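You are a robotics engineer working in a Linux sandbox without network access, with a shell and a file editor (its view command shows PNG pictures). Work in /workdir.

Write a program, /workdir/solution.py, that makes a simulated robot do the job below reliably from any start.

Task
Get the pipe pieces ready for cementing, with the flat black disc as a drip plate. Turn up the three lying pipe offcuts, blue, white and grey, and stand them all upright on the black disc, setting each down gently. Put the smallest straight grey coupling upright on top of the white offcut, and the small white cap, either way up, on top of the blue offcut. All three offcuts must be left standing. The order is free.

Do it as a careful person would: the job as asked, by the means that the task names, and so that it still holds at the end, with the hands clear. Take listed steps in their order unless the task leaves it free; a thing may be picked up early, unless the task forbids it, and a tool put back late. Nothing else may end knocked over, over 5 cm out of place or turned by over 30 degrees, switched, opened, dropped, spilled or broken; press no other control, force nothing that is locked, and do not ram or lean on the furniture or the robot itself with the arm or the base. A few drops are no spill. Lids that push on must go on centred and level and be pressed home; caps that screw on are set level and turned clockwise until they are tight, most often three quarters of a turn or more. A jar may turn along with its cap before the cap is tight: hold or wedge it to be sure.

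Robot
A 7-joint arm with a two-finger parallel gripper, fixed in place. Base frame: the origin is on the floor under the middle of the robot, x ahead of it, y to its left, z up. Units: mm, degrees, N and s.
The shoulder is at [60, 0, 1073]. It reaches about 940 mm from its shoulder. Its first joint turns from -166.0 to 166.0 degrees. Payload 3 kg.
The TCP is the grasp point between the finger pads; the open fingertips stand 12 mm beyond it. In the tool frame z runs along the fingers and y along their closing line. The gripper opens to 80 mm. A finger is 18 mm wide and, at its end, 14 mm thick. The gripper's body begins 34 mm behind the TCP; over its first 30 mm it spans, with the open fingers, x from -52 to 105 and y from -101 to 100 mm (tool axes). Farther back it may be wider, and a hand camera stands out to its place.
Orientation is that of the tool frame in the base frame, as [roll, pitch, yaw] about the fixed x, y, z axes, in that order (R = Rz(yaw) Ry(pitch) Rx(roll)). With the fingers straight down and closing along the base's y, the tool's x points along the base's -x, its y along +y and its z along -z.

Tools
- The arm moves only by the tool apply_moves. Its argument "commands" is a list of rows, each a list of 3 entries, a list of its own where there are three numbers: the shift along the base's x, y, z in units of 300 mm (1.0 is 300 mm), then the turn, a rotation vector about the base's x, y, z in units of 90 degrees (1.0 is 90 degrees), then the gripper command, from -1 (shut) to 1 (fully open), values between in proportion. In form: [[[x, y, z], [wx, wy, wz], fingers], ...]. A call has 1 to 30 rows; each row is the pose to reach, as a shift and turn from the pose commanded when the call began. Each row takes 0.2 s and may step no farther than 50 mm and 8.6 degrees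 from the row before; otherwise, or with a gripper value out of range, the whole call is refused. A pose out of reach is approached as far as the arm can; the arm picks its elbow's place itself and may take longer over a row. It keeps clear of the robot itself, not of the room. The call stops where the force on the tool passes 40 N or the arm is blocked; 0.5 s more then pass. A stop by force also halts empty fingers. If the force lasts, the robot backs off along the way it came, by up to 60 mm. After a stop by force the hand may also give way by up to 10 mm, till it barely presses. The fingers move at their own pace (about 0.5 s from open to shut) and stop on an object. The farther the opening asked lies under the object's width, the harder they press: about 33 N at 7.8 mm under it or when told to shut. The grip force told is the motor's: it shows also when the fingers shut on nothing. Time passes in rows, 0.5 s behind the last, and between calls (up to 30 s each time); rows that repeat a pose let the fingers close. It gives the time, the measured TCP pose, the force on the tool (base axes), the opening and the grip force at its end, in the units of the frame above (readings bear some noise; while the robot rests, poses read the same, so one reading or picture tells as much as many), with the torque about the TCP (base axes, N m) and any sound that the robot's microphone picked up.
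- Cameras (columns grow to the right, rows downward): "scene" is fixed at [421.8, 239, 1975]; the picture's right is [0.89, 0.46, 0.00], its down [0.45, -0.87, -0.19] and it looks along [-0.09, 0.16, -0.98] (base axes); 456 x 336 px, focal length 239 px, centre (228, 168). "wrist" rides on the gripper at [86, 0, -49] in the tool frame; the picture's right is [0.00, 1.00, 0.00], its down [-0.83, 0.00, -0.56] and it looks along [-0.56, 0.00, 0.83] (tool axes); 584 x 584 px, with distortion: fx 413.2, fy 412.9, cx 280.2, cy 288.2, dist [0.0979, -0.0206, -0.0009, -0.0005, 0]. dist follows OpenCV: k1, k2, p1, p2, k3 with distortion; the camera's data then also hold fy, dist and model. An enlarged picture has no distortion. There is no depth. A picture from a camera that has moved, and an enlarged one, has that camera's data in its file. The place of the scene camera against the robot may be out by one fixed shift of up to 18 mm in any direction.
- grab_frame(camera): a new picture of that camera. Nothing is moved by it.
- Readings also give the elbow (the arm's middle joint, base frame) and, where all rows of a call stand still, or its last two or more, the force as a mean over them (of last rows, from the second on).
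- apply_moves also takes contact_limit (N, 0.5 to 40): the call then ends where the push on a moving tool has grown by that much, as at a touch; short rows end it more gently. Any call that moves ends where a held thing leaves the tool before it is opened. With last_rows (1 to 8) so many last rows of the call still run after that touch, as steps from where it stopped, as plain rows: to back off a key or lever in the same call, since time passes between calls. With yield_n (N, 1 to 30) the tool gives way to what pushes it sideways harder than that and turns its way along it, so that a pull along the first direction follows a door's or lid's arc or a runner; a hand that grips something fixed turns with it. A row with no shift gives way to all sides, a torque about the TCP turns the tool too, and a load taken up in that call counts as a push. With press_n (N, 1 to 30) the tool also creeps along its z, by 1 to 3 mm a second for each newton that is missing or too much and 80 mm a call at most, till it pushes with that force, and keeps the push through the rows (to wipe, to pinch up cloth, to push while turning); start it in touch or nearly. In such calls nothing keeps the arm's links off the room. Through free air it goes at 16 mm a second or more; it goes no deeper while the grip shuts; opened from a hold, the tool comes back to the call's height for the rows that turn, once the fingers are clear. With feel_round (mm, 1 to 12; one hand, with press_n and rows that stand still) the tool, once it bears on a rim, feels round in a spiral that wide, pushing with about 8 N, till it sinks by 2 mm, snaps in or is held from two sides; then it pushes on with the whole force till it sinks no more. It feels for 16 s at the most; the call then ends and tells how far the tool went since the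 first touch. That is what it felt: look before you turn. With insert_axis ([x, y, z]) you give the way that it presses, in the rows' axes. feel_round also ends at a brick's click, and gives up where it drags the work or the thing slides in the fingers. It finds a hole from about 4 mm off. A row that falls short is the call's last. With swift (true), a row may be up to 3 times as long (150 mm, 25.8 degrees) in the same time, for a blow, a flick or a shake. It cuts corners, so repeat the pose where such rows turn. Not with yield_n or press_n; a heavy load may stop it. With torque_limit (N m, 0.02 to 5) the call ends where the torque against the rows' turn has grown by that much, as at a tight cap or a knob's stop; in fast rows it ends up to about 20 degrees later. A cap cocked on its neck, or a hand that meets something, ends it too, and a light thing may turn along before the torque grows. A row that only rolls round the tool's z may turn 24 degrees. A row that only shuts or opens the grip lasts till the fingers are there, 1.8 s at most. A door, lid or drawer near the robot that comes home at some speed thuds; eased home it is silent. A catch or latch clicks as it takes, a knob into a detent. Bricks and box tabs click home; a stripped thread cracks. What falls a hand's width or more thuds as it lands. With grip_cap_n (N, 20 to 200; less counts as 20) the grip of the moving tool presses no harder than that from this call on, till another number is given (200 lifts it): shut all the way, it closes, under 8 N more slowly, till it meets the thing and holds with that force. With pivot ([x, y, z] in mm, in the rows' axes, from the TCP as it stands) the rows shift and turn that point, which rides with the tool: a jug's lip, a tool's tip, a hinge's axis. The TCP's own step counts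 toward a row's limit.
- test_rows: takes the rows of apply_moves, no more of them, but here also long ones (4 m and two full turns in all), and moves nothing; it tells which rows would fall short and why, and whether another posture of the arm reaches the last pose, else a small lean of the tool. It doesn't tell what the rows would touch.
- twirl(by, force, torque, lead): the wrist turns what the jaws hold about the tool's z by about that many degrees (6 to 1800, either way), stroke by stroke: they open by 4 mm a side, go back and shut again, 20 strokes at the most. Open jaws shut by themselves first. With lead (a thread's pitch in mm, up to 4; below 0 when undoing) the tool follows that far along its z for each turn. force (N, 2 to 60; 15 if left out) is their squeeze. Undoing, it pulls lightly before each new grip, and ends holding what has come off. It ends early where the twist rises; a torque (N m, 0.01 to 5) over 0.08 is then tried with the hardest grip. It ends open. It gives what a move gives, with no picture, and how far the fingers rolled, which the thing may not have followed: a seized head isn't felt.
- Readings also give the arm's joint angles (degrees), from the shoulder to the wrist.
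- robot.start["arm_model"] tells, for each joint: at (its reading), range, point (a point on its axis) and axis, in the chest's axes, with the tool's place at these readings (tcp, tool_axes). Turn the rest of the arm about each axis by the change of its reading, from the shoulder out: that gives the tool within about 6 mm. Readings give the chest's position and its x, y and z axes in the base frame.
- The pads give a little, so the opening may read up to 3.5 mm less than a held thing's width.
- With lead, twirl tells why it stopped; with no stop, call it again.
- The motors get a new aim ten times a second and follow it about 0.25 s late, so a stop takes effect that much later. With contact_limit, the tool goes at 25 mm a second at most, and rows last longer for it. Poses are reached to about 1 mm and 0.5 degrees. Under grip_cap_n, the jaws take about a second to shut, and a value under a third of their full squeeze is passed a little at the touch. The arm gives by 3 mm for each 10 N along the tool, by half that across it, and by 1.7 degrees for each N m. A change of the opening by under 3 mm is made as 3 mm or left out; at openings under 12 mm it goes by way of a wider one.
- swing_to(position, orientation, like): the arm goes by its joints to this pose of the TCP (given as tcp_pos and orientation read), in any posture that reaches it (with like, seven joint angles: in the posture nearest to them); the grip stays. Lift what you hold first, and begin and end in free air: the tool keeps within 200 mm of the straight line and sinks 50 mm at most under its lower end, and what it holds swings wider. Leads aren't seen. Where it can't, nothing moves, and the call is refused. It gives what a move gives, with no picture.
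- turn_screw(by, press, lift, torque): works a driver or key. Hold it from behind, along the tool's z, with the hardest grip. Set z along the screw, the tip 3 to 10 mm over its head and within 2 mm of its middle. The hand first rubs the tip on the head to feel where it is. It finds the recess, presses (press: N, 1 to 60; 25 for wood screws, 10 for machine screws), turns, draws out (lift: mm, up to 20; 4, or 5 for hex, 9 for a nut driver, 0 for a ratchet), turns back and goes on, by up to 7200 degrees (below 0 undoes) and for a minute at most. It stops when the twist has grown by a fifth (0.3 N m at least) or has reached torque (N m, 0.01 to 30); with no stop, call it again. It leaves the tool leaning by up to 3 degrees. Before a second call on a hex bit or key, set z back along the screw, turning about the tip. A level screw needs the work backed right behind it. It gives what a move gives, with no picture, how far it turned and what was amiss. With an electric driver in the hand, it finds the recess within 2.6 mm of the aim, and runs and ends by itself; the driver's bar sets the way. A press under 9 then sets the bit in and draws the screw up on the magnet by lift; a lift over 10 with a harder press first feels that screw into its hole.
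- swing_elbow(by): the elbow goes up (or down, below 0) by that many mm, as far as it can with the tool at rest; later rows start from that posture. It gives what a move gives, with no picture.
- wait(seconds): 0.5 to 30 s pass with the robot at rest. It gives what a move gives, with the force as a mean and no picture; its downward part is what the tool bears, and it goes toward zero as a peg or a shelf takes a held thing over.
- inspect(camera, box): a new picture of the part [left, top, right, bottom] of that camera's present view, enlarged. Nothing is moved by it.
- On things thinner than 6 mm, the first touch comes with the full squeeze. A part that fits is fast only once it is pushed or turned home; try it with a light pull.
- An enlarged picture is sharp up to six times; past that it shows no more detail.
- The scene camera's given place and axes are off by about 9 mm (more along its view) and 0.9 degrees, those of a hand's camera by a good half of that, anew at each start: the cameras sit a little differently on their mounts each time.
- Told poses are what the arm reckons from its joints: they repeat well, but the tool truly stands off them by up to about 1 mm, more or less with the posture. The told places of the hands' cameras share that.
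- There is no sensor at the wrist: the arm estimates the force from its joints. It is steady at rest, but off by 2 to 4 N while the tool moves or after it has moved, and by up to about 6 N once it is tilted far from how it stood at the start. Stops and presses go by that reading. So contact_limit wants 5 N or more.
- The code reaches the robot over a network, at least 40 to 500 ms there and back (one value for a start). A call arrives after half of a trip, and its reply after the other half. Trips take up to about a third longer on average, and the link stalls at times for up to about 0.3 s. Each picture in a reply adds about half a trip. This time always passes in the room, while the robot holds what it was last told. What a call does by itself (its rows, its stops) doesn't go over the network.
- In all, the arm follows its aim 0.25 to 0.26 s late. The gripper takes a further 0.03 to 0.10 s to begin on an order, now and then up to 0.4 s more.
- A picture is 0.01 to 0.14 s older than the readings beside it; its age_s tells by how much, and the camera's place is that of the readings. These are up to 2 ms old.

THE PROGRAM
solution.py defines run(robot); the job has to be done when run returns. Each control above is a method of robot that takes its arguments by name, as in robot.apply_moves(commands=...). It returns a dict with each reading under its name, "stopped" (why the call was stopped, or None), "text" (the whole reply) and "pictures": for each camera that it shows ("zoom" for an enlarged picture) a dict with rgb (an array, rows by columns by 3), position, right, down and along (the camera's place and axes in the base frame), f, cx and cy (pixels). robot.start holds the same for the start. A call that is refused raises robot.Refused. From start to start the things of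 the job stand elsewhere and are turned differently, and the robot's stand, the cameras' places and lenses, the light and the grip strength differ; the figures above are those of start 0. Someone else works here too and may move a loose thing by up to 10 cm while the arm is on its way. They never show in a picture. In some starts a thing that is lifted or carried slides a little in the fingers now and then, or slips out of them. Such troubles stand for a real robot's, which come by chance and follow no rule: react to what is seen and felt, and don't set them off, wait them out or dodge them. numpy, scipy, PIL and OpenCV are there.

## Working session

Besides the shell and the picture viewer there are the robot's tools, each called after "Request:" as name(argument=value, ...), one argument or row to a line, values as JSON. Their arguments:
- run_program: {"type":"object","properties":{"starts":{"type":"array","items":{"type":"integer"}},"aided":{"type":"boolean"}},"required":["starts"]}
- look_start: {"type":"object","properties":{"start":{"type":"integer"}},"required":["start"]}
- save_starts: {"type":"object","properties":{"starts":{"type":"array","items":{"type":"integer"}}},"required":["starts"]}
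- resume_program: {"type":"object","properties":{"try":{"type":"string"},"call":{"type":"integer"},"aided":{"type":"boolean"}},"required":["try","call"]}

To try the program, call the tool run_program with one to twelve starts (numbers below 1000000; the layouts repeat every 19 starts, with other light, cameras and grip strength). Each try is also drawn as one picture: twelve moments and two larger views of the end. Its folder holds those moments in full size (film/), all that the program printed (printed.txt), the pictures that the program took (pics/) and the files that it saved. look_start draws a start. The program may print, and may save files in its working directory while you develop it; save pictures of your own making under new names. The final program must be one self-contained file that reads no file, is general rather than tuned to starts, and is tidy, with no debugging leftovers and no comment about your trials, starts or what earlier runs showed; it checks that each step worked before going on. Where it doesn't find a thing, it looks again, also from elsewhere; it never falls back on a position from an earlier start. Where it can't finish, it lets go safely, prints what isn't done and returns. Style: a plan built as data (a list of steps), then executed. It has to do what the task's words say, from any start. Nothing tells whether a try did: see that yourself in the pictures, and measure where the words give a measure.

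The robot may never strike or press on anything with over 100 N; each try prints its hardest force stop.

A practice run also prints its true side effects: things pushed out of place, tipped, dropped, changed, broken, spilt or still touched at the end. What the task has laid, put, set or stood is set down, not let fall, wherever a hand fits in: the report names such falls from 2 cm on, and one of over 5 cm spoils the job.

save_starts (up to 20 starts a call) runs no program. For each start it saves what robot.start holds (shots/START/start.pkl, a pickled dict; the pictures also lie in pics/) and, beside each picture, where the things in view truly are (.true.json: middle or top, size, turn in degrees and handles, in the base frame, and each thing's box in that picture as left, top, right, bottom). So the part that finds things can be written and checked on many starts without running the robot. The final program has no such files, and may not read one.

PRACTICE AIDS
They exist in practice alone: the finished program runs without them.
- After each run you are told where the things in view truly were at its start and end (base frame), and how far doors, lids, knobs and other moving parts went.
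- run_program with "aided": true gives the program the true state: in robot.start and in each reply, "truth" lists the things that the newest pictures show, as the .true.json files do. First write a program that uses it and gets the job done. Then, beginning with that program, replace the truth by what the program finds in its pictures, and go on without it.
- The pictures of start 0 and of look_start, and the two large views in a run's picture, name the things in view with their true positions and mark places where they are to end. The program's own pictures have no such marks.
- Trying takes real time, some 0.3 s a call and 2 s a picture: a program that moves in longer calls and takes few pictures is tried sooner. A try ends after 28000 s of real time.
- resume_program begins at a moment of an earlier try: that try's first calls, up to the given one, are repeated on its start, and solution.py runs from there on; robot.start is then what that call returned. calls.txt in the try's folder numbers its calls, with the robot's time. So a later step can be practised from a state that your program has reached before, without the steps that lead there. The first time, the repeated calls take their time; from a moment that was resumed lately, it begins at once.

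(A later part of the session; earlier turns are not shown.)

```bash
cd /workdir; cat dev/p1_*.py dev/p2_*.py
```

```text
"""Stand three pipe offcuts on the black disc, then put a coupling and a cap on two of them.

Units are mm and degrees in the robot's base frame. A hand pose is (x, y, z, azimuth, tilt, roll).
At tilt 0 the fingers point down; a positive tilt swings them toward the azimuth, which brings the
hand camera underneath. The roll is the slope of the fingers' closing line, and mostly 0.
"""
import itertools
from collections import Counter
from contextlib import contextmanager, suppress
from dataclasses import dataclass, replace
from functools import cached_property, lru_cache, partial

import cv2
import numpy as np
from scipy.ndimage import maximum_filter
from scipy.optimize import least_squares
from scipy.signal import fftconvolve
from scipy.spatial.transform import Rotation


# --------------------------------------------------------------------------- the things and the plan

@dataclass(frozen=True)
class Kind:
    """A sort of tube by its outer and inner radius; print may mark its upper end."""
    name: str
    radius: float
    bore: float
    length: float
    colour: str
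    marked: bool = False
    chamfer: float = 0.0                                 # round the closed end, if it has one

    @property
    def short(self):
        return self.length < 3 * self.radius


GREY = Kind("grey offcut", 16.0, 13.5, 80.0, "grey")
WHITE = Kind("white offcut", 16.0, 13.5, 100.0, "white")
BLUE = Kind("blue offcut", 16.0, 13.5, 130.0, "blue")
CAP = Kind("white cap", 17.0, 13.5, 16.0, "white", chamfer=2.0)
COUPLING = Kind("smallest coupling", 14.0, 10.0, 39.0, "grey", marked=True)
MIDDLE_COUPLING = Kind("middle coupling", 16.5, 12.5, 46.0, "grey")
LARGE_COUPLING = Kind("large coupling", 20.0, 16.0, 56.0, "grey")
DISC = Kind("black disc", 80.0, 75.5, 7.0, "white")      # known by its bright rim
KINDS = (DISC, BLUE, WHITE, GREY, CAP, LARGE_COUPLING, MIDDLE_COUPLING, COUPLING)
ELBOW_ARMS = (Kind("large elbow", 20.0, 16.0, 68.0, "grey"), Kind("middle elbow", 16.5, 12.5, 56.0, "grey"),
              Kind("small elbow", 14.0, 10.0, 48.0, "grey"))
PRINT_HEIGHT = 10.0                                      # of the coupling's size mark, over its middle
TOP_DOWN = (CAP, COUPLING, BLUE, WHITE, GREY, DISC)      # the job's things, the uppermost first


@dataclass(frozen=True)
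class Step:
    """Stand `thing` upright on `base`; `spot` is (away from the robot, leftward) from its middle."""
    thing: Kind
    base: Kind
    spot: tuple = (0.0, 0.0)


# Far before near and short before tall, so that the hand never reaches across what stands.
PLAN = [
    Step(GREY, DISC, (30.0, 0.0)),
    Step(WHITE, DISC, (-24.0, 40.0)),
    Step(BLUE, DISC, (-24.0, -40.0)),
    Step(COUPLING, WHITE),
    Step(CAP, BLUE),
]

BENCH_HEIGHT, BENCH_DEPTH = 860.0, 550.0
SHELF_FRONT, LOW_SHELF, HIGH_SHELF = 420.0, 305.0, 333.0    # from the bench's front edge and top
TRAY_INSIDE, TRAY_OUTSIDE = np.array([146.0, 196.0]), np.array([158.0, 208.0])    # the outside is its lip's
TRAY_FLOOR, TRAY_WALL, TRAY_LIP, TRAY_RIM = 4.0, 4.0, 96.0, 110.0
CAMERA_PLACE = np.array([86.0, 0.0, -49.0])              # in the tool frame
CAMERA_LOOK = np.array([-0.563, 0.0, 0.826])
FULL_OPENING = 80.0
FLAT = 0.95                                              # a lying tube's middle over its radius
UP, STILL = np.array([0.0, 0.0, 1.0]), np.zeros(3)


class Trouble(Exception):
    """A part of a step did not work; the step can be tried anew."""
    weight = 1


class Missing(Trouble):
    """A thing does not show anywhere on the bench."""
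    weight = 4


class Knock(Trouble):
    """Something was met or has fallen, so things near the hand may have been disturbed."""


class Cornered(Trouble):
    """No grip fits a thing, and it could not be got into the open."""


class Unreachable(Trouble):
    """No clear way was found, and nothing has been moved."""


# --------------------------------------------------------------------------- geometry

def unit(v):
    return v / np.maximum(np.linalg.norm(v, axis=-1, keepdims=True), 1e-9)


def heading(angle):
    a = np.radians(angle)
    return np.stack([np.cos(a), np.sin(a), np.zeros_like(a)], -1)


def bearing(v):
    return np.degrees(np.arctan2(v[..., 1], v[..., 0]))


def nearest_turn(angle, to, period=360.0):
    return angle + period * np.round((to - angle) / period)


def apart(a, b):
    """Level distance between two points."""
    return float(np.hypot(a[0] - b[0], a[1] - b[1]))


def posed(place, azimuth, tilt, roll=0.0):
    return np.stack(np.broadcast_arrays(*np.transpose(place), azimuth, tilt, roll), -1)


def tool_axes(poses):
    """Rotation matrices of hand poses."""
    ahead, tilt, roll = heading(poses[..., 3]), np.radians(poses[..., 4:5]), np.radians(poses[..., 5:6])
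    up = np.cos(roll) * UP - np.sin(roll) * np.cross(UP, ahead)
    x = -np.cos(tilt) * ahead - np.sin(tilt) * up
    z = np.sin(tilt) * ahead - np.cos(tilt) * up
    return np.stack([x, np.cross(z, x), z], -1)


def shifted(pose, by):
    return pose + np.concatenate([by, np.zeros_like(by)], -1)


def outside_corner(a, b):
    """Signed distance from a corner, given the signed distances from its two faces."""
    return np.hypot(np.maximum(a, 0), np.maximum(b, 0)) + np.minimum(np.maximum(a, b), 0)


@dataclass(frozen=True)
class Tube:
    """A thing's middle and axis, in the base frame or, while it is held, in the tool frame.

    `way` is 1 if the axis points to the end that belongs on top, -1 if it points away from it, and
    0 if that is not known or makes no odds.
    """
    kind: Kind
    centre: np.ndarray
    axis: np.ndarray
    way: int = 0

    @property
    def upright(self):
        return abs(self.axis[2]) > 0.9

    @property
    def unread(self):
        """Whether it has a right way up that is not known."""
        return self.kind.marked and self.way == 0

    @property
    def top(self):
        return self.centre + self.axis * self.kind.length / 2

    @property
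    def foot(self):
        return self.centre - self.axis * self.kind.length / 2

    def in_tool(self, origin, axes):
        return replace(self, centre=(self.centre - origin) @ axes, axis=self.axis @ axes)

    def in_base(self, origin, axes):
        return replace(self, centre=origin + axes @ self.centre, axis=axes @ self.axis)

    def normals(self, step):
        """Directions across the axis, `step` degrees apart."""
        side = unit(np.cross(self.axis, np.eye(3)[np.abs(self.axis).argmin()]))
        return heading(np.arange(0.0, 360, step))[:, :2] @ [side, np.cross(side, self.axis)]

    def skin(self, margin=0.0):
        """Points all over the outer wall."""
        spine = np.linspace(self.foot, self.top, int(self.kind.length / 15) + 2)
        return (spine[:, None] + (self.kind.radius + margin) * self.normals(30)).reshape(-1, 3)

    def overlaps(self, other):
        return DISC not in (self.kind, other.kind) and self.distance(other.skin(-6.0)).min() < 0

    def distance(self, points):
        offset = points - self.centre
        along = offset @ self.axis
        across = np.sqrt(np.maximum((offset ** 2).sum(-1) - along ** 2, 0))
        return outside_corner(across - self.kind.radius, np.abs(along) - self.kind.length / 2)


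def standing(kind, foot):
    return Tube(kind, foot + UP * kind.length / 2, UP)


@dataclass(frozen=True)
class Bench:
    """`yaw` points from the front edge to the wall; the edge is `front` from the robot's origin.

    The shelf over the bench is the low one from `low_from` leftward, behind the tray.
    """
    yaw: float
    front: float
    top: float = BENCH_HEIGHT
    doubt: float = 0.0
    low_from: float = -np.inf

    def point(self, depth, along, height=0.0):
        depth, along = np.broadcast_arrays(depth, along)
        return ((self.front + depth)[..., None] * heading(self.yaw)
                + along[..., None] * heading(self.yaw + 90) + (self.top + height) * UP)

    def depth(self, points):
        return points @ heading(self.yaw) - self.front

    def along(self, points):
        return points @ heading(self.yaw + 90)

    def distance(self, points):
        """Distance from the wall and the shelf over the bench."""
        depth, height = self.depth(points) + self.doubt, points[..., 2] - self.top
        underside = np.clip(LOW_SHELF + (self.low_from - self.along(points)) / 3, LOW_SHELF, HIGH_SHELF)
        return np.minimum(BENCH_DEPTH - depth, outside_corner(SHELF_FRONT - depth, underside - height))


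@dataclass(frozen=True)
class Tray:
    """`centre` lies on the bench top; `yaw` runs along the short sides."""
    centre: np.ndarray
    yaw: float
    doubt: float = 0.0

    def beyond(self, points, half):
        offset = points - self.centre
        return outside_corner(np.abs(offset @ heading(self.yaw)) - half[0],
                              np.abs(offset @ heading(self.yaw + 90)) - half[1])

    def holds(self, points):
        return self.beyond(points, TRAY_INSIDE) < 0

    def walls_between(self, a, b):
        """Points on each wall that has these two places on different sides."""
        for side in range(4):
            out, along = heading(self.yaw + 90 * side), heading(self.yaw + 90 * side + 90)
            inner, outer, half = TRAY_INSIDE[side % 2], TRAY_OUTSIDE[side % 2], TRAY_OUTSIDE[1 - side % 2]
            if ((a - self.centre) @ out > inner) != ((b - self.centre) @ out > inner):
                grid = itertools.product((inner, outer), np.linspace(-half, half, 15), np.linspace(0, TRAY_RIM, 4))
                yield self.centre + np.array(list(grid)) @ [out, along, UP]

    def distance(self, points):
        height, inside = points[..., 2] - self.centre[2], self.beyond(points, TRAY_INSIDE)
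        walls = outside_corner(np.maximum(-inside, inside - TRAY_WALL), height - TRAY_RIM)
        lip = outside_corner(np.maximum(-inside, self.beyond(points, TRAY_OUTSIDE)),
                             np.maximum(TRAY_LIP - height, height - TRAY_RIM))
        return np.min([walls, lip, outside_corner(inside, height - TRAY_FLOOR)], axis=0) - self.doubt


class Room:
    """What has been seen so far."""

    def __init__(self, bench):
        self.bench = bench
        self.tray = None
        self.tubes = {}
        self.doubtful = set()           # things that may not be where `tubes` has them
        self.elbows = []                # as two tubes each
        self.span = (0.0, 0.0)          # the stretch along the bench on which things were seen
        self.warmth = 0.0               # the bench top's colour in this light

    def ground(self, points):
        """Height of the surface that a thing at these places would rest on."""
        z = np.full(points.shape[:-1], self.bench.top)
        if self.tray is not None:
            z = z + TRAY_FLOOR * self.tray.holds(points)
        if DISC in self.tubes:
            off = np.linalg.norm((points - self.tubes[DISC].centre)[..., :2], axis=-1)
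            z = z + DISC.length * (off < DISC.radius)
        return z

    def rested(self, tube):
        """The thing as it rests at its place; a lying one may be propped on the disc's rim."""
        if tube.upright:
            return tube
        level, along = heading(bearing(tube.axis)), np.linspace(-1, 1, 21) * (tube.kind.length / 2 - 4)
        slopes = np.array(sorted(np.arange(-20, 21) / 100, key=abs))
        heights = (self.ground(tube.centre + np.outer(along, level)) - np.outer(slopes, along)).max(1)
        return replace(tube, centre=np.r_[tube.centre[:2], heights.min() + FLAT * tube.kind.radius],
                       axis=unit(level + slopes[heights.argmin()] * UP))

    def on_bench(self, point):
        """Whether a place is over the bench, which ends just to the left of the tray."""
        return (0 < self.bench.depth(point) < BENCH_DEPTH - 8
                and self.bench.along(point - self.tray.centre) < TRAY_OUTSIDE[1] + 25)

    def distances(self, points):
        """The points' distances from the bench top, then from each other solid thing."""
        solids = [solid for solid in (self.bench, self.tray, *self.tubes.values(), *self.elbows) if solid is not None]
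        return np.array([points[..., 2] - self.bench.top] + [solid.distance(points) for solid in solids])

    def crowding(self, centre):
        """The share of the space round this place that is taken up or walled off; more under the shelf."""
        around = centre + np.arange(25, 130, 15)[:, None, None] * (heading(np.arange(0.0, 360, 6)) + 0.3 * UP)
        barred = (self.tray.holds(around) != self.tray.holds(centre)) | (self.distances(around).min(0) < 5)
        return barred.mean() + max(self.bench.depth(centre) - SHELF_FRONT + 150, 0) / 1000

    def stands_on(self, kind, base):
        if kind not in self.tubes or base not in self.tubes:
            return False
        upper, lower = self.tubes[kind], self.tubes[base]
        leeway = base.bore - kind.radius if base == DISC else 6.0
        return (upper.upright and lower.upright and abs(upper.foot[2] - lower.top[2]) < 4
                and apart(upper.foot, lower.top) < leeway)

    def borne_by(self, base):
        return [kind for kind in TOP_DOWN if self.stands_on(kind, base)]

    def landed(self, tube):
        """Where a thing that has left the fingers most likely is."""
        ground = np.r_[tube.centre[:2], self.ground(tube.centre)]
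        tops = [other.top for kind, other in self.tubes.items()
                if kind != DISC and other.upright and apart(other.top, tube.foot) < 10]
        for foot in tops + [ground]:
            if tube.upright and abs(tube.foot[2] - foot[2]) < 30:
                return replace(standing(tube.kind, foot), way=tube.way)
        return self.rested(Tube(tube.kind, ground, heading(bearing(tube.axis))))

    @contextmanager
    def without(self, *kinds):
        """The room as it will be once these things are lifted."""
        kept = self.tubes
        self.tubes = {kind: tube for kind, tube in kept.items() if kind not in kinds}
        try:
            yield
        finally:
            self.tubes = kept

    def note(self, tube):
        """Take a sighting as certain; it also bears out the offcut that the thing stands on."""
        self.tubes[tube.kind] = tube
        self.doubtful -= {tube.kind} | {base for base in self.tubes if base != DISC and self.stands_on(tube.kind, base)}


# --------------------------------------------------------------------------- the robot's own shape

def loft(layers, spacing=12.0):
    """Points on the skin of a body whose cross-sections are given as (z, x0, x1, y0, y1)."""
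    def steps(a, b, size):
        return np.linspace(a, b, int(np.ceil(size / spacing)) + 1)

    layers = np.array(layers, float)
    cuts = [layers[0]]
    for a, b in zip(layers, layers[1:]):
        cuts += list(steps(a, b, abs(b[0] - a[0]))[1:])
    return np.array([(x, y, z) for i, (z, x0, x1, y0, y1) in enumerate(cuts)
                     for x in steps(x0, x1, x1 - x0) for y in steps(y0, y1, y1 - y0)
                     if i == 0 or x in (x0, x1) or y in (y0, y1)])
< truncated lines 370-425 >
...     shift = points[-1] - turn @ point
        return turn @ self.tcp + shift, turn @ self.tool, np.stack(points, 1), np.stack(axes, 1)

    def step(self, joints, poses, rest=0.0):
        """The least change of the joints toward the poses, and the error before it; `rest` lifts the elbow."""
        tcp, tool, points, axes = self.forward(joints)
        twist = Rotation.from_matrix(tool_axes(poses) @ tool.transpose(0, 2, 1)).as_rotvec()
        error = np.c_[(poses[:, :3] - tcp) / LEVER, twist][..., None]
        jac = np.concatenate([np.cross(axes, tcp[:, None] - points) / LEVER, axes], 2)
        pull = -rest * np.radians(joints * (0, 0, 1, 0, 0.3, 0, 0))[..., None]
        gram = jac.transpose(0, 2, 1) @ jac + 2e-3 * np.eye(6)
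        change = np.degrees(pull + jac @ np.linalg.solve(gram, error - jac.transpose(0, 2, 1) @ pull))
        return np.clip(change[..., 0], -25, 25), np.linalg.norm(error[..., 0], axis=1)

    def solve(self, poses):
        """Per pose: whether it is reached with the elbow on top, and the joint angles."""
        facing = bearing(poses[:, :3] - 200 * tool_axes(poses)[:, :, 2] - self.shoulder)
        joints = np.tile([0.0, 15, 0, 115, 0, 50, 0], (len(poses), 1))
        joints[:, 0], joints[:, 6] = facing, facing - poses[:, 3]
        joints[:, 5] -= poses[:, 4] * np.cos(np.radians(joints[:, 6]))
        low, high = self.range[:, 0] + (5, 5, 5, 21, 10, 0, 8), self.range[:, 1] - (5, 5, 5, self.fold, 10, 4, 8)
        low[5] = LEAST_BEND
        for rest in np.r_[np.full(14, 0.5), np.zeros(6)]:
            change, error = self.step(joints, poses, rest)
            joints = np.clip(joints + change, low, high)
        tight = joints[:, 3] > self.range[3, 1] - EASY_FOLD + 0.5
        return (error < 0.006) & ~(tight & (np.abs(joints[:, 4]) > MOST_TWIST)), joints

    def track(self, joints, poses):
        """The joint angles that the real arm goes through, as it follows these poses with the least turning."""
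        trail = [joints[None]]
        for pose in np.repeat(poses[:, None], 2, axis=0):
            trail.append(trail[-1] + self.step(trail[-1], pose)[0])
        return np.vstack(trail)

    def links(self, joints):
        """Points along the wrist and the forearm."""
        _, _, points, axes = self.forward(joints)
        wrist, across, forearm = points[:, 5], axes[:, 5], axes[:, 4]
        return np.stack([wrist, wrist + 70 * across, wrist - 70 * across, wrist - 110 * forearm,
                         wrist - 220 * forearm, points[:, 3]], 1)


# --------------------------------------------------------------------------- planning of moves

LINK_RADIUS = 68.0
TRAVEL_MARGIN, HEADROOM = 14.0, 42.0                     # from things, and over the bench top
HOVER = 65.0


def stretch(a, b, mm, degrees):
    """How many steps of the given size lie between two poses."""
    return max(np.linalg.norm((b - a)[:3]) / mm, np.linalg.norm((b - a)[3:]) / degrees)


def sampled(path, mm=12.0, degrees=5.0):
    legs = [np.linspace(a, b, int(stretch(a, b, mm, degrees)) + 2)[1:] for a, b in zip(path, path[1:])]
    return np.vstack([path[0]] + legs)


def ranked(cost):
    """Indices of the finite costs, the lowest first."""
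    return np.argsort(cost)[:np.isfinite(cost).sum()]


class Planner:
    """Finds poses and paths that keep the hand, its load and the arm off the room."""

    def __init__(self, arm, room):
        self.arm, self.room = arm, room
        self.random = np.random.default_rng(0)

    def gaps(self, poses, shape):
        """The hand's distance from each solid thing (rows) at each pose (columns)."""
        gaps = []
        for some in np.array_split(poses, len(poses) // 40 + 1):     # a few at a time, to spare memory
            points = some[:, None, :3] + shape[:, :3] @ tool_axes(some).transpose(0, 2, 1)
            gaps.append((self.room.distances(points) - shape[:, 3]).min(2))
        return np.hstack(gaps)

    def gap(self, poses, shape):
        return self.gaps(poses, shape).min(0)

    def strain(self, poses):
        """How awkward each pose is for the arm; infinite where it is out of reach or in the way."""
        reached, joints = self.arm.solve(poses)
        clear = self.room.distances(self.arm.links(joints)).min((0, 2)) > LINK_RADIUS
        to_limit = np.minimum(joints - self.arm.range[:, 0], self.arm.range[:, 1] - joints)
        cost = (np.maximum(0, 1 - to_limit / 35) ** 2).sum(1) + (joints[:, 2] / 45) ** 2 + (joints[:, 4] / 90) ** 2
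        return np.where(reached & clear, cost + np.maximum(0, 1 - joints[:, 5] / 30) ** 2, np.inf)

    def rate(self, outer, inner, shape):
        """Cost of going straight between each outer and inner pose; infinite where that fails."""
        cost = self.strain(inner) if len(inner) else np.zeros(0)
        for part in np.linspace(0, 1, 6):
            alive = np.flatnonzero(np.isfinite(cost))
            if not len(alive):
                break
            poses = inner[alive] + part * (outer - inner)[alive]
            gaps = self.gaps(poses, shape)
            cost[alive] += np.where(gaps.min(0) > 0, (np.clip(1 - gaps / 15, 0, 1) ** 2).sum(0), np.inf)
            if part == 1:
                cost[alive] = (cost[alive] + self.strain(poses)) / 2
        return cost

    def hover(self, poses, distance=HOVER):
        """Where the hand closes in from: overhead or, under the shelf, drawn back along its fingers."""
        under = self.room.bench.depth(poses[..., :3]) > SHELF_FRONT
        return shifted(poses, distance * np.where(under[..., None], -tool_axes(poses)[..., 2], UP))

    def azimuths(self, point, step=15.0):
        """The hand's azimuths that the last joint may allow at this place."""
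        return bearing(point - self.arm.shoulder) + np.arange(-135.0, 225.0, step)

    def passable(self, path, shape):
        """Whether a path keeps its distance; next to its ends it may be as close as they are."""
        poses = sampled(path)
        ends = self.gaps(poses[[0, -1]], shape)
        margins = np.r_[HEADROOM, np.full(len(ends) - 1, TRAVEL_MARGIN)][:, None]
        moved = np.r_[0, np.cumsum(np.linalg.norm(np.diff(poses, axis=0) * (1, 1, 1, 2, 2, 2), axis=1))]
        allowed = [np.minimum(end[:, None], margins) - 1.0 + margins * np.maximum(way - 60, 0) / 70
                   for end, way in zip(ends.T, (moved, moved[-1] - moved))]
        need = np.minimum(margins, np.minimum(*allowed))
        for part in (slice(2, None, 4), slice(None)):
            if np.any(self.gaps(poses[part], shape) < need[:, part]):
                return False
        return bool(np.isfinite(self.strain(poses[2:-1:2])).all()) if len(poses) > 3 else True

    def suits_arm(self, joints, path):
        """Whether the arm, setting out with these joint angles, keeps its wrist bent and off the room."""
        trail = self.arm.track(joints, sampled(path, 25.0, 6.0))
        beyond = np.maximum(self.arm.range[:, 0] - trail, trail - self.arm.range[:, 1])
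        return (beyond.max() < 1 and trail[:, 5].min() > min(LEAST_BEND / 2, joints[5] - 2)
                and self.room.distances(self.arm.links(trail)).min() > LINK_RADIUS - 12)

    def routes(self, start, joints, goals, shape):
        """Clear paths to one goal after another, the low and direct ones first and the awkward ones last."""
        awkward = []
        for goal in goals[self.gap(goals, shape) > 0][:8]:
            for path in itertools.islice(filter(partial(self.passable, shape=shape), self.route_ideas(start, goal)), 6):
                if self.suits_arm(joints, path):
                    yield path
                else:
                    awkward.append(path)
        yield from awkward

    def route_ideas(self, start, goal):
        back = -heading(self.room.bench.yaw)
        yield [start, goal]
        for height, retreat in sorted(itertools.product((15, 35, 60, 90, 130, 180), (0, 70, 150)),
                                      key=lambda pair: pair[0] + 0.8 * pair[1]):
            ends = []
            for pose in (start, goal):
                drawn = shifted(pose, back * np.clip(self.room.bench.depth(pose[:3]) - 150, 0, retreat))
                ends.append([pose, drawn, shifted(drawn, height * UP)])
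            yield ends[0] + ends[1][::-1]
            level = max(start[2], goal[2]) + height - 15
            ends[0][2], ends[1][2] = (np.r_[end[2][:2], level, end[2][3:]] for end in ends)
            yield ends[0] + ends[1][::-1]
        for _ in range(300):
            ends = []
            for pose in (start, goal):
                away = self.random.uniform(0, 120) * unit(self.random.normal(size=3) + 1.5 * UP + back)
                ends.append(shifted(pose, away * (1, 1, away[2] > 0)))
            middle = (ends[0] + ends[1]) / 2 + self.random.normal(size=6) * (70, 70, 0, 25, 15, 0)
            middle[2] += self.random.uniform(0, 200)
            yield [start, ends[0], middle, ends[1], goal]

    def viewpoints(self, target, distance, slant, azimuth, shape, sides=(0.0,)):
        """Poses from which the hand camera sees the target about as asked, the best first.

        `sides` tells how far to the left or right of the picture's middle the target may show.
        """
        choices = np.array(list(itertools.product(self.azimuths(target), (-62, -48, -34, -22, -10, 2, 14),
                                                  (0.8, 1.0, 1.25), sides)))
        poses = posed(STILL, choices[:, 0], choices[:, 1])
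        axes = tool_axes(poses)
        look = unit(axes @ CAMERA_LOOK + choices[:, 3:] * axes[..., 1])
        poses[:, :3] = target - distance * choices[:, 2:3] * look - axes @ CAMERA_PLACE
        cost = (((np.degrees(np.arccos(-look[:, 2])) - slant) / 22) ** 2 + np.abs(poses[:, 3] - azimuth) / 60
                + 4 * np.abs(choices[:, 2] - 1))
        gaps = self.gaps(poses, shape)
        clear = (gaps[0] > HEADROOM) & (gaps.min(0) > 22)
        if not clear.any():
            return poses[clear]
        sight_lines = target - look[clear, None] * np.arange(35.0, 0.8 * distance, 6)[:, None]
        hidden = self.room.distances(sight_lines).min((0, 2)) < 8
        return poses[clear][ranked(cost[clear] + 3 * hidden + self.strain(poses[clear]))]


# --------------------------------------------------------------------------- planning of grips

@dataclass(frozen=True)
class Grip:
    """`lean` is the hand's tilt once the thing is upright, `depth` the pads' distance from its top.

    A grip `askew` takes a lying thing at any angle, which only serves to get it out of a tight place.
    """
    lean: float
    depth: float
    opening: float
    askew: bool = False


def fingertips(tilt):
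    """How far the fingers reach below the TCP at this tilt, with a little to spare."""
    return 2.5 - (FINGER[:, :3] @ tool_axes(posed(STILL, 0, tilt))[2]).min()


def grips(kind, leans):
    """The grips with these leans, first with room to spare and then in ever tighter forms."""
    for spare, part in ((14.0, 1.0), (9.0, 0.7), (8.0, 0.1)):
        for lean in leans:
            depth = min(part * min(20.0, kind.length / 3.5), kind.length - fingertips(lean))
            yield Grip(lean, depth, 2 * kind.radius + spare)


def release_opening(kind):
    return 2 * kind.radius + 13.0


def pick_poses(tube, grip, azimuths):
    """Hand poses that take the tube in this grip."""
    if tube.upright:
        tilt, ups = grip.lean, np.tile(UP, (len(azimuths), 1))
    else:
        side = 1.0 if grip.lean > 0 else -1.0
        tilt = grip.lean - 90 * side
        if not grip.askew:
            turns = bearing(tube.axis) + np.arange(-540.0, 541.0, 180.0)
            azimuths = turns[(turns >= azimuths[0]) & (turns <= azimuths[-1])]
            if abs(grip.lean) <= 60:                        # to be stood up, so the right way up
                azimuths = azimuths[side * tube.way * (heading(azimuths) @ tube.axis) >= 0]
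        ups = side * heading(azimuths)
    places = tube.centre + ups * (tube.kind.length / 2 - grip.depth)
    ground = tube.centre[2] - (tube.kind.length / 2 if tube.upright else tube.kind.radius * FLAT)
    places[:, 2] = np.maximum(places[:, 2], ground + fingertips(tilt))
    if tube.upright and tube.way < 0:                       # to be laid down, so short of its axis
        places -= 4.5 * np.sign(tilt) * heading(azimuths)
    return posed(places, azimuths, tilt)


def rake_poses(tube, pull, middle_azimuth, opening, on_top):
    """Hand poses with the fingertips behind the thing, or on top of it, to draw it toward `pull`.

    Of open fingers only the trailing one is used. That, a tilt or a roll keeps the palm off a wall.
    """
    turn, tilt, roll, depth = np.array(list(itertools.product(
        (90.0, -90.0) if opening else np.arange(0.0, 360, 45), np.arange(-40.0, 41, 10),
        (0.0, 8.0, 14.0, 19.0) if opening else (0.0, -20.0, 20.0, -38.0, 38.0),
        (0.0,) if on_top else (18.0, 10.0, 5.0)))).T
    side = np.where(turn < 0, -1, 1)
    poses = posed(STILL, nearest_turn(pull + turn, middle_azimuth), tilt, side * roll)
    axes, way, skin = tool_axes(poses), heading(pull), tube.skin() - tube.centre
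    finger = FINGER[:, :3] + (0, opening / 2, 0)
    points = finger if opening else np.vstack([finger, finger * (1, -1, 1)])
    points = points * np.c_[side ** 2, side, side ** 2][:, None] @ axes.transpose(0, 2, 1)
    lowest = points[..., 2].min(1)
    low = points[..., 2] < (lowest + 1.5 * depth + 3)[:, None]
    tips = (points * low[..., None]).sum(1) / low.sum(1)[:, None]
    if not on_top:
        tips += np.outer(np.where(low, points @ way, -np.inf).max(1) - tips @ way + (skin @ -way).max() + 3, way)
    tips[:, 2] = lowest + depth - skin[:, 2].max()
    poses[:, :3] = tube.centre - tips
    return poses[on_top | (axes[..., 2] @ way > -0.45)]     # a finger that leans over the thing would pin it


def as_held(tube, grip, origin, axes):
    """The tube in the tool frame, its axis pointing to the end that is to be on top."""
    held = tube.in_tool(origin, axes)
    if grip.askew:
        return held
    up = tool_axes(posed(STILL, 0, grip.lean))[2]
    flip = 1 if held.axis @ up > 0 else -1
    return Tube(tube.kind, held.centre * (1, 0, 1), flip * unit(held.axis * (1, 0, 1)), flip * tube.way)


def place_poses(held, centres, azimuths, upright=True):
    """Hand poses that bring the held thing's middle to these places, standing or lying."""
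    tilt = np.degrees(np.arctan2(-held.axis[0], -held.axis[2]))
    if not upright:
        tilt -= 90 * np.sign(tilt)
    poses = posed(centres, azimuths, tilt)
    poses[:, :3] -= tool_axes(poses) @ held.centre
    return poses


def standoff(poses):
    """Where the hand waits before setting down, and goes afterwards: drawn back if it leans."""
    back = -45 * np.sign(poses[..., 4:5]) * heading(poses[..., 3]) + 16 * UP
    away = np.where(np.abs(poses[..., 4:5]) > 25, back, 50 * UP)
    return np.concatenate([poses[..., :3] + away, poses[..., 3:]], -1)
```

```bash
cd /workdir; sed -n 1,75p dev/p2_plan.py; cat dev/p5_hand.py
```

```text
# --------------------------------------------------------------------------- the robot's own shape

def loft(layers, spacing=12.0):
    """Points on the skin of a body whose cross-sections are given as (z, x0, x1, y0, y1)."""
    def steps(a, b, size):
        return np.linspace(a, b, int(np.ceil(size / spacing)) + 1)

    layers = np.array(layers, float)
    cuts = [layers[0]]
    for a, b in zip(layers, layers[1:]):
        cuts += list(steps(a, b, abs(b[0] - a[0]))[1:])
    return np.array([(x, y, z) for i, (z, x0, x1, y0, y1) in enumerate(cuts)
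                     for x in steps(x0, x1, x1 - x0) for y in steps(y0, y1, y1 - y0)
                     if i == 0 or x in (x0, x1) or y in (y0, y1)])


def balls(points, radius):
    return np.c_[points, np.full(len(points), radius)]


FINGER = balls(loft([(12, -9, 9, 0, 14), (-8, -9, 9, 0, 15), (-24, -11, 11, 12, 26),
                     (-34, -11, 11, 12, 26)], 9.0), 1.5)
PALM = np.vstack([
    balls(loft([(-34, -18, 18, -94, 94), (-46, -21, 21, -101, 100), (-94, -31, 31, -104, 102),
                (-118, -30, 30, -104, 102)]), 4.0),
    balls(loft([(-46, -52, -31, -17, 17), (-86, -52, -31, -17, 17)]), 4.0),
    balls(loft([(-47, 94, 96, -21, 21), (-62, 75, 107, -21, 21), (-68, 78, 111, -21, 21),
                (-83, 90, 92, -21, 21)]), 8.0),
    balls(np.linspace((30, 0, -92), (80, 0, -68), 6), 9.0),
    balls(np.linspace((0, 0, -140), (0, 0, -255), 5), 58.0),
    balls(np.array([(0, -65, -135)]), 42.0),
])


LEVER = 300.0                                            # mm that count as much as a radian
LEAST_BEND = 8.0                                         # of the wrist, which may flip as it goes through straight
EASY_FOLD, FULL_FOLD = 14.0, 4.0                         # what the elbow keeps from its end
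MOST_TWIST = 80.0                                        # of the forearm, while the elbow is folded tightly


def hand_shape(opening, held=None):
    """The hand, with what it holds, as balls (x, y, z, radius with a margin) in the tool frame."""
    finger = FINGER + (0, opening / 2, 0, 0)
    parts = [PALM, finger, finger * (1, -1, 1, 1)]
    if held is not None:
        parts.append(balls(held.skin(), 0.0))
    return np.vstack(parts)


class Arm:
    """The arm's kinematics, to tell beforehand what it reaches and where its wrist will be."""

    def __init__(self, start):
        model, chest = start["arm_model"], np.array(start["chest axes"])
        self.at, self.range = np.array(model["at"]), np.array(model["range"])
        self.points = np.array(model["point"]) @ chest + start["chest position"]
        self.axes = np.array(model["axis"]) @ chest
        self.tcp = np.array(model["tcp"]) @ chest + start["chest position"]
        self.tool = (np.array(model["tool_axes"]) @ chest).T
        self.shoulder = self.points[1]
        self.fold = EASY_FOLD

    def forward(self, joints):
        turn, shift = np.tile(np.eye(3), (len(joints), 1, 1)), np.zeros((len(joints), 3))
        points, axes = [], []
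        for point, axis, angle in zip(self.points, self.axes, (joints - self.at).T):
            points.append(turn @ point + shift)
            axes.append(turn @ axis)
            turn = turn @ Rotation.from_rotvec(np.outer(angle, axis), degrees=True).as_matrix()
            shift = points[-1] - turn @ point
        return turn @ self.tcp + shift, turn @ self.tool, np.stack(points, 1), np.stack(axes, 1)

    def step(self, joints, poses, rest=0.0):
        """The least change of the joints toward the poses, and the error before it; `rest` lifts the elbow."""
        tcp, tool, points, axes = self.forward(joints)
# --------------------------------------------------------------------------- moving the hand

class Hand:
    """The robot's hand: where it is, what it holds, and the calls that move it."""

    def __init__(self, robot):
        self.robot = robot
        self.opening = FULL_OPENING
        self.held = None                # in the tool frame
        self.dropped = None             # in the base frame, as it left the fingers
        self.mount = np.zeros(6)
        joints = robot.start["joint angles"]
        self.pose = posed(STILL, joints[0] - joints[6], 0)
        self.read(robot.start, self.pose)

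    def read(self, reply, aim):
        self.latest = None
        self.origin = np.array(reply["tcp_pos"], float)
        self.axes = Rotation.from_euler("xyz", reply["orientation"], degrees=True).as_matrix()
        self.width, self.joints = reply["grip_width"], np.array(reply["joint angles"])
        azimuth = nearest_turn(bearing(self.axes[:, 1]) - 90, (self.pose[3] + aim[3]) / 2)
        tilt = np.degrees(np.arctan2(-self.axes[2, 0], -self.axes[2, 2]))
        self.pose = posed(self.origin, azimuth, tilt, np.degrees(np.arcsin(self.axes[2, 1])))

    @property
    def shape(self):
        return hand_shape(self.opening if self.held is None else self.width, self.held)

    @property
    def load(self):
        """What is held, as a list of tubes in the base frame."""
        return [] if self.held is None else [self.held.in_base(self.origin, self.axes)]

    def rows(self, poses):
        turns = Rotation.from_matrix(tool_axes(poses) @ self.axes.T).as_rotvec(degrees=True)
        for before, turn in zip(turns, turns[1:]):
            if np.linalg.norm(turn - before) > 180:         # past half a turn: keep going the same way
                turn -= 360 * unit(turn)
        fingers = 2 * self.opening / FULL_OPENING - 1
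        return [[((pose[:3] - self.origin) / 300).tolist(), (turn / 90).tolist(), fingers]
                for pose, turn in zip(poses, turns)]

    def call(self, control, aim, **arguments):
        """Use a control; tells why it stopped, if it did, and notices a lost load."""
        try:
            reply = control(**arguments)
        except self.robot.Refused as refusal:
            raise Unreachable(f"the robot refused a move ({refusal})") from refusal
        self.read(reply, aim)
        if self.held is not None and self.width < 2 * self.held.kind.radius - 8:
            (self.dropped,), self.held = self.load, None
            raise Knock(f"the {self.dropped.kind.name} is no longer in the fingers")
        return reply["stopped"]

    def send(self, rows, aim, **limits):
        return self.call(self.robot.apply_moves, aim, commands=rows, **limits)

    def raise_elbow(self):
        """Undo the elbow's sideways drift, as the planned arm has it on top."""
        if abs(self.joints[2]) > 30:
            self.call(self.robot.swing_elbow, self.pose, by=300)

    def change_posture(self, joints):
        """Swing the arm into the posture nearest to these joint angles; the hand ends where it is."""
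        angles = Rotation.from_matrix(self.axes).as_euler("xyz", degrees=True)
        stopped = self.call(self.robot.swing_to, self.pose, position=self.origin.tolist(),
                            orientation=angles.tolist(), like=joints.tolist())
        if stopped:
            raise Knock(f"the arm was stopped ({stopped})")

    def can_follow(self, path):
        poses = sampled(path, 400.0, 40.0)[1:]
        return len(poses) > 30 or "would fall short" not in self.robot.test_rows(commands=self.rows(poses))

    def follow(self, path, pace=1.0):
        """Go along a path, easing in and out of each leg."""
        pace *= 1.0 if self.held is None else 0.7
        stops = sampled([self.pose, *path[1:]], 800 * pace, 100.0)
        for a, b in zip(stops, stops[1:]):
            steps = stretch(a, b, 36 * pace, 6.5 * pace)
            if steps < 0.02 and len(stops) > 2:
                continue
            count = int(steps) + 3
            speed = np.minimum(np.minimum(np.arange(count), np.arange(count)[::-1]) + 1, 3)
            parts = np.cumsum(speed) / speed.sum()
            stopped = self.send(self.rows(a + np.outer(parts, b - a)), b)
            if stopped:
                raise Knock(f"the arm was stopped ({stopped})")
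            if stretch(self.pose, b, 6.0, 3.0) > 1:
                raise Trouble("the arm fell short of a pose")
            if steps > 4:
                self.raise_elbow()

    def settle_at(self, pose):
        """A short, slow move, repeated till the pose is met closely."""
        for _ in range(2):
            if stretch(self.pose, pose, 1.0, 0.8) < 1:
                break
            self.follow([self.pose, pose], 0.5)
        if stretch(self.pose, pose, 2.5, 2.0) > 1:
            raise Trouble("the arm fell short of a pose")

    def feel_toward(self, pose, limit, step):
        """Go straight to the pose, but stop at a touch; tells whether there was one."""
        count = min(int(stretch(self.pose, pose, step, 1.0)) + 1, 30)
        poses = np.linspace(self.pose, pose, count + 1)[1:]
        return bool(self.send(self.rows(poses), pose, contact_limit=limit))

    def set_fingers(self, opening):
        if opening != self.opening:
            self.opening = opening
            self.send([[[0, 0, 0], [0, 0, 0], 2 * opening / FULL_OPENING - 1]] * 2, self.pose)

    def as_picture(self, data):
        return Picture(data, (self.origin, self.axes, self.width))

    def picture(self):
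        """What the hand camera shows; one picture serves until the next move."""
        if self.latest is None:
            self.call(self.robot.wait, self.pose, seconds=0.5)
            self.latest = self.as_picture(self.robot.grab_frame(camera="wrist")["pictures"]["wrist"])
        self.latest.correct(self.mount)
        return self.latest
```

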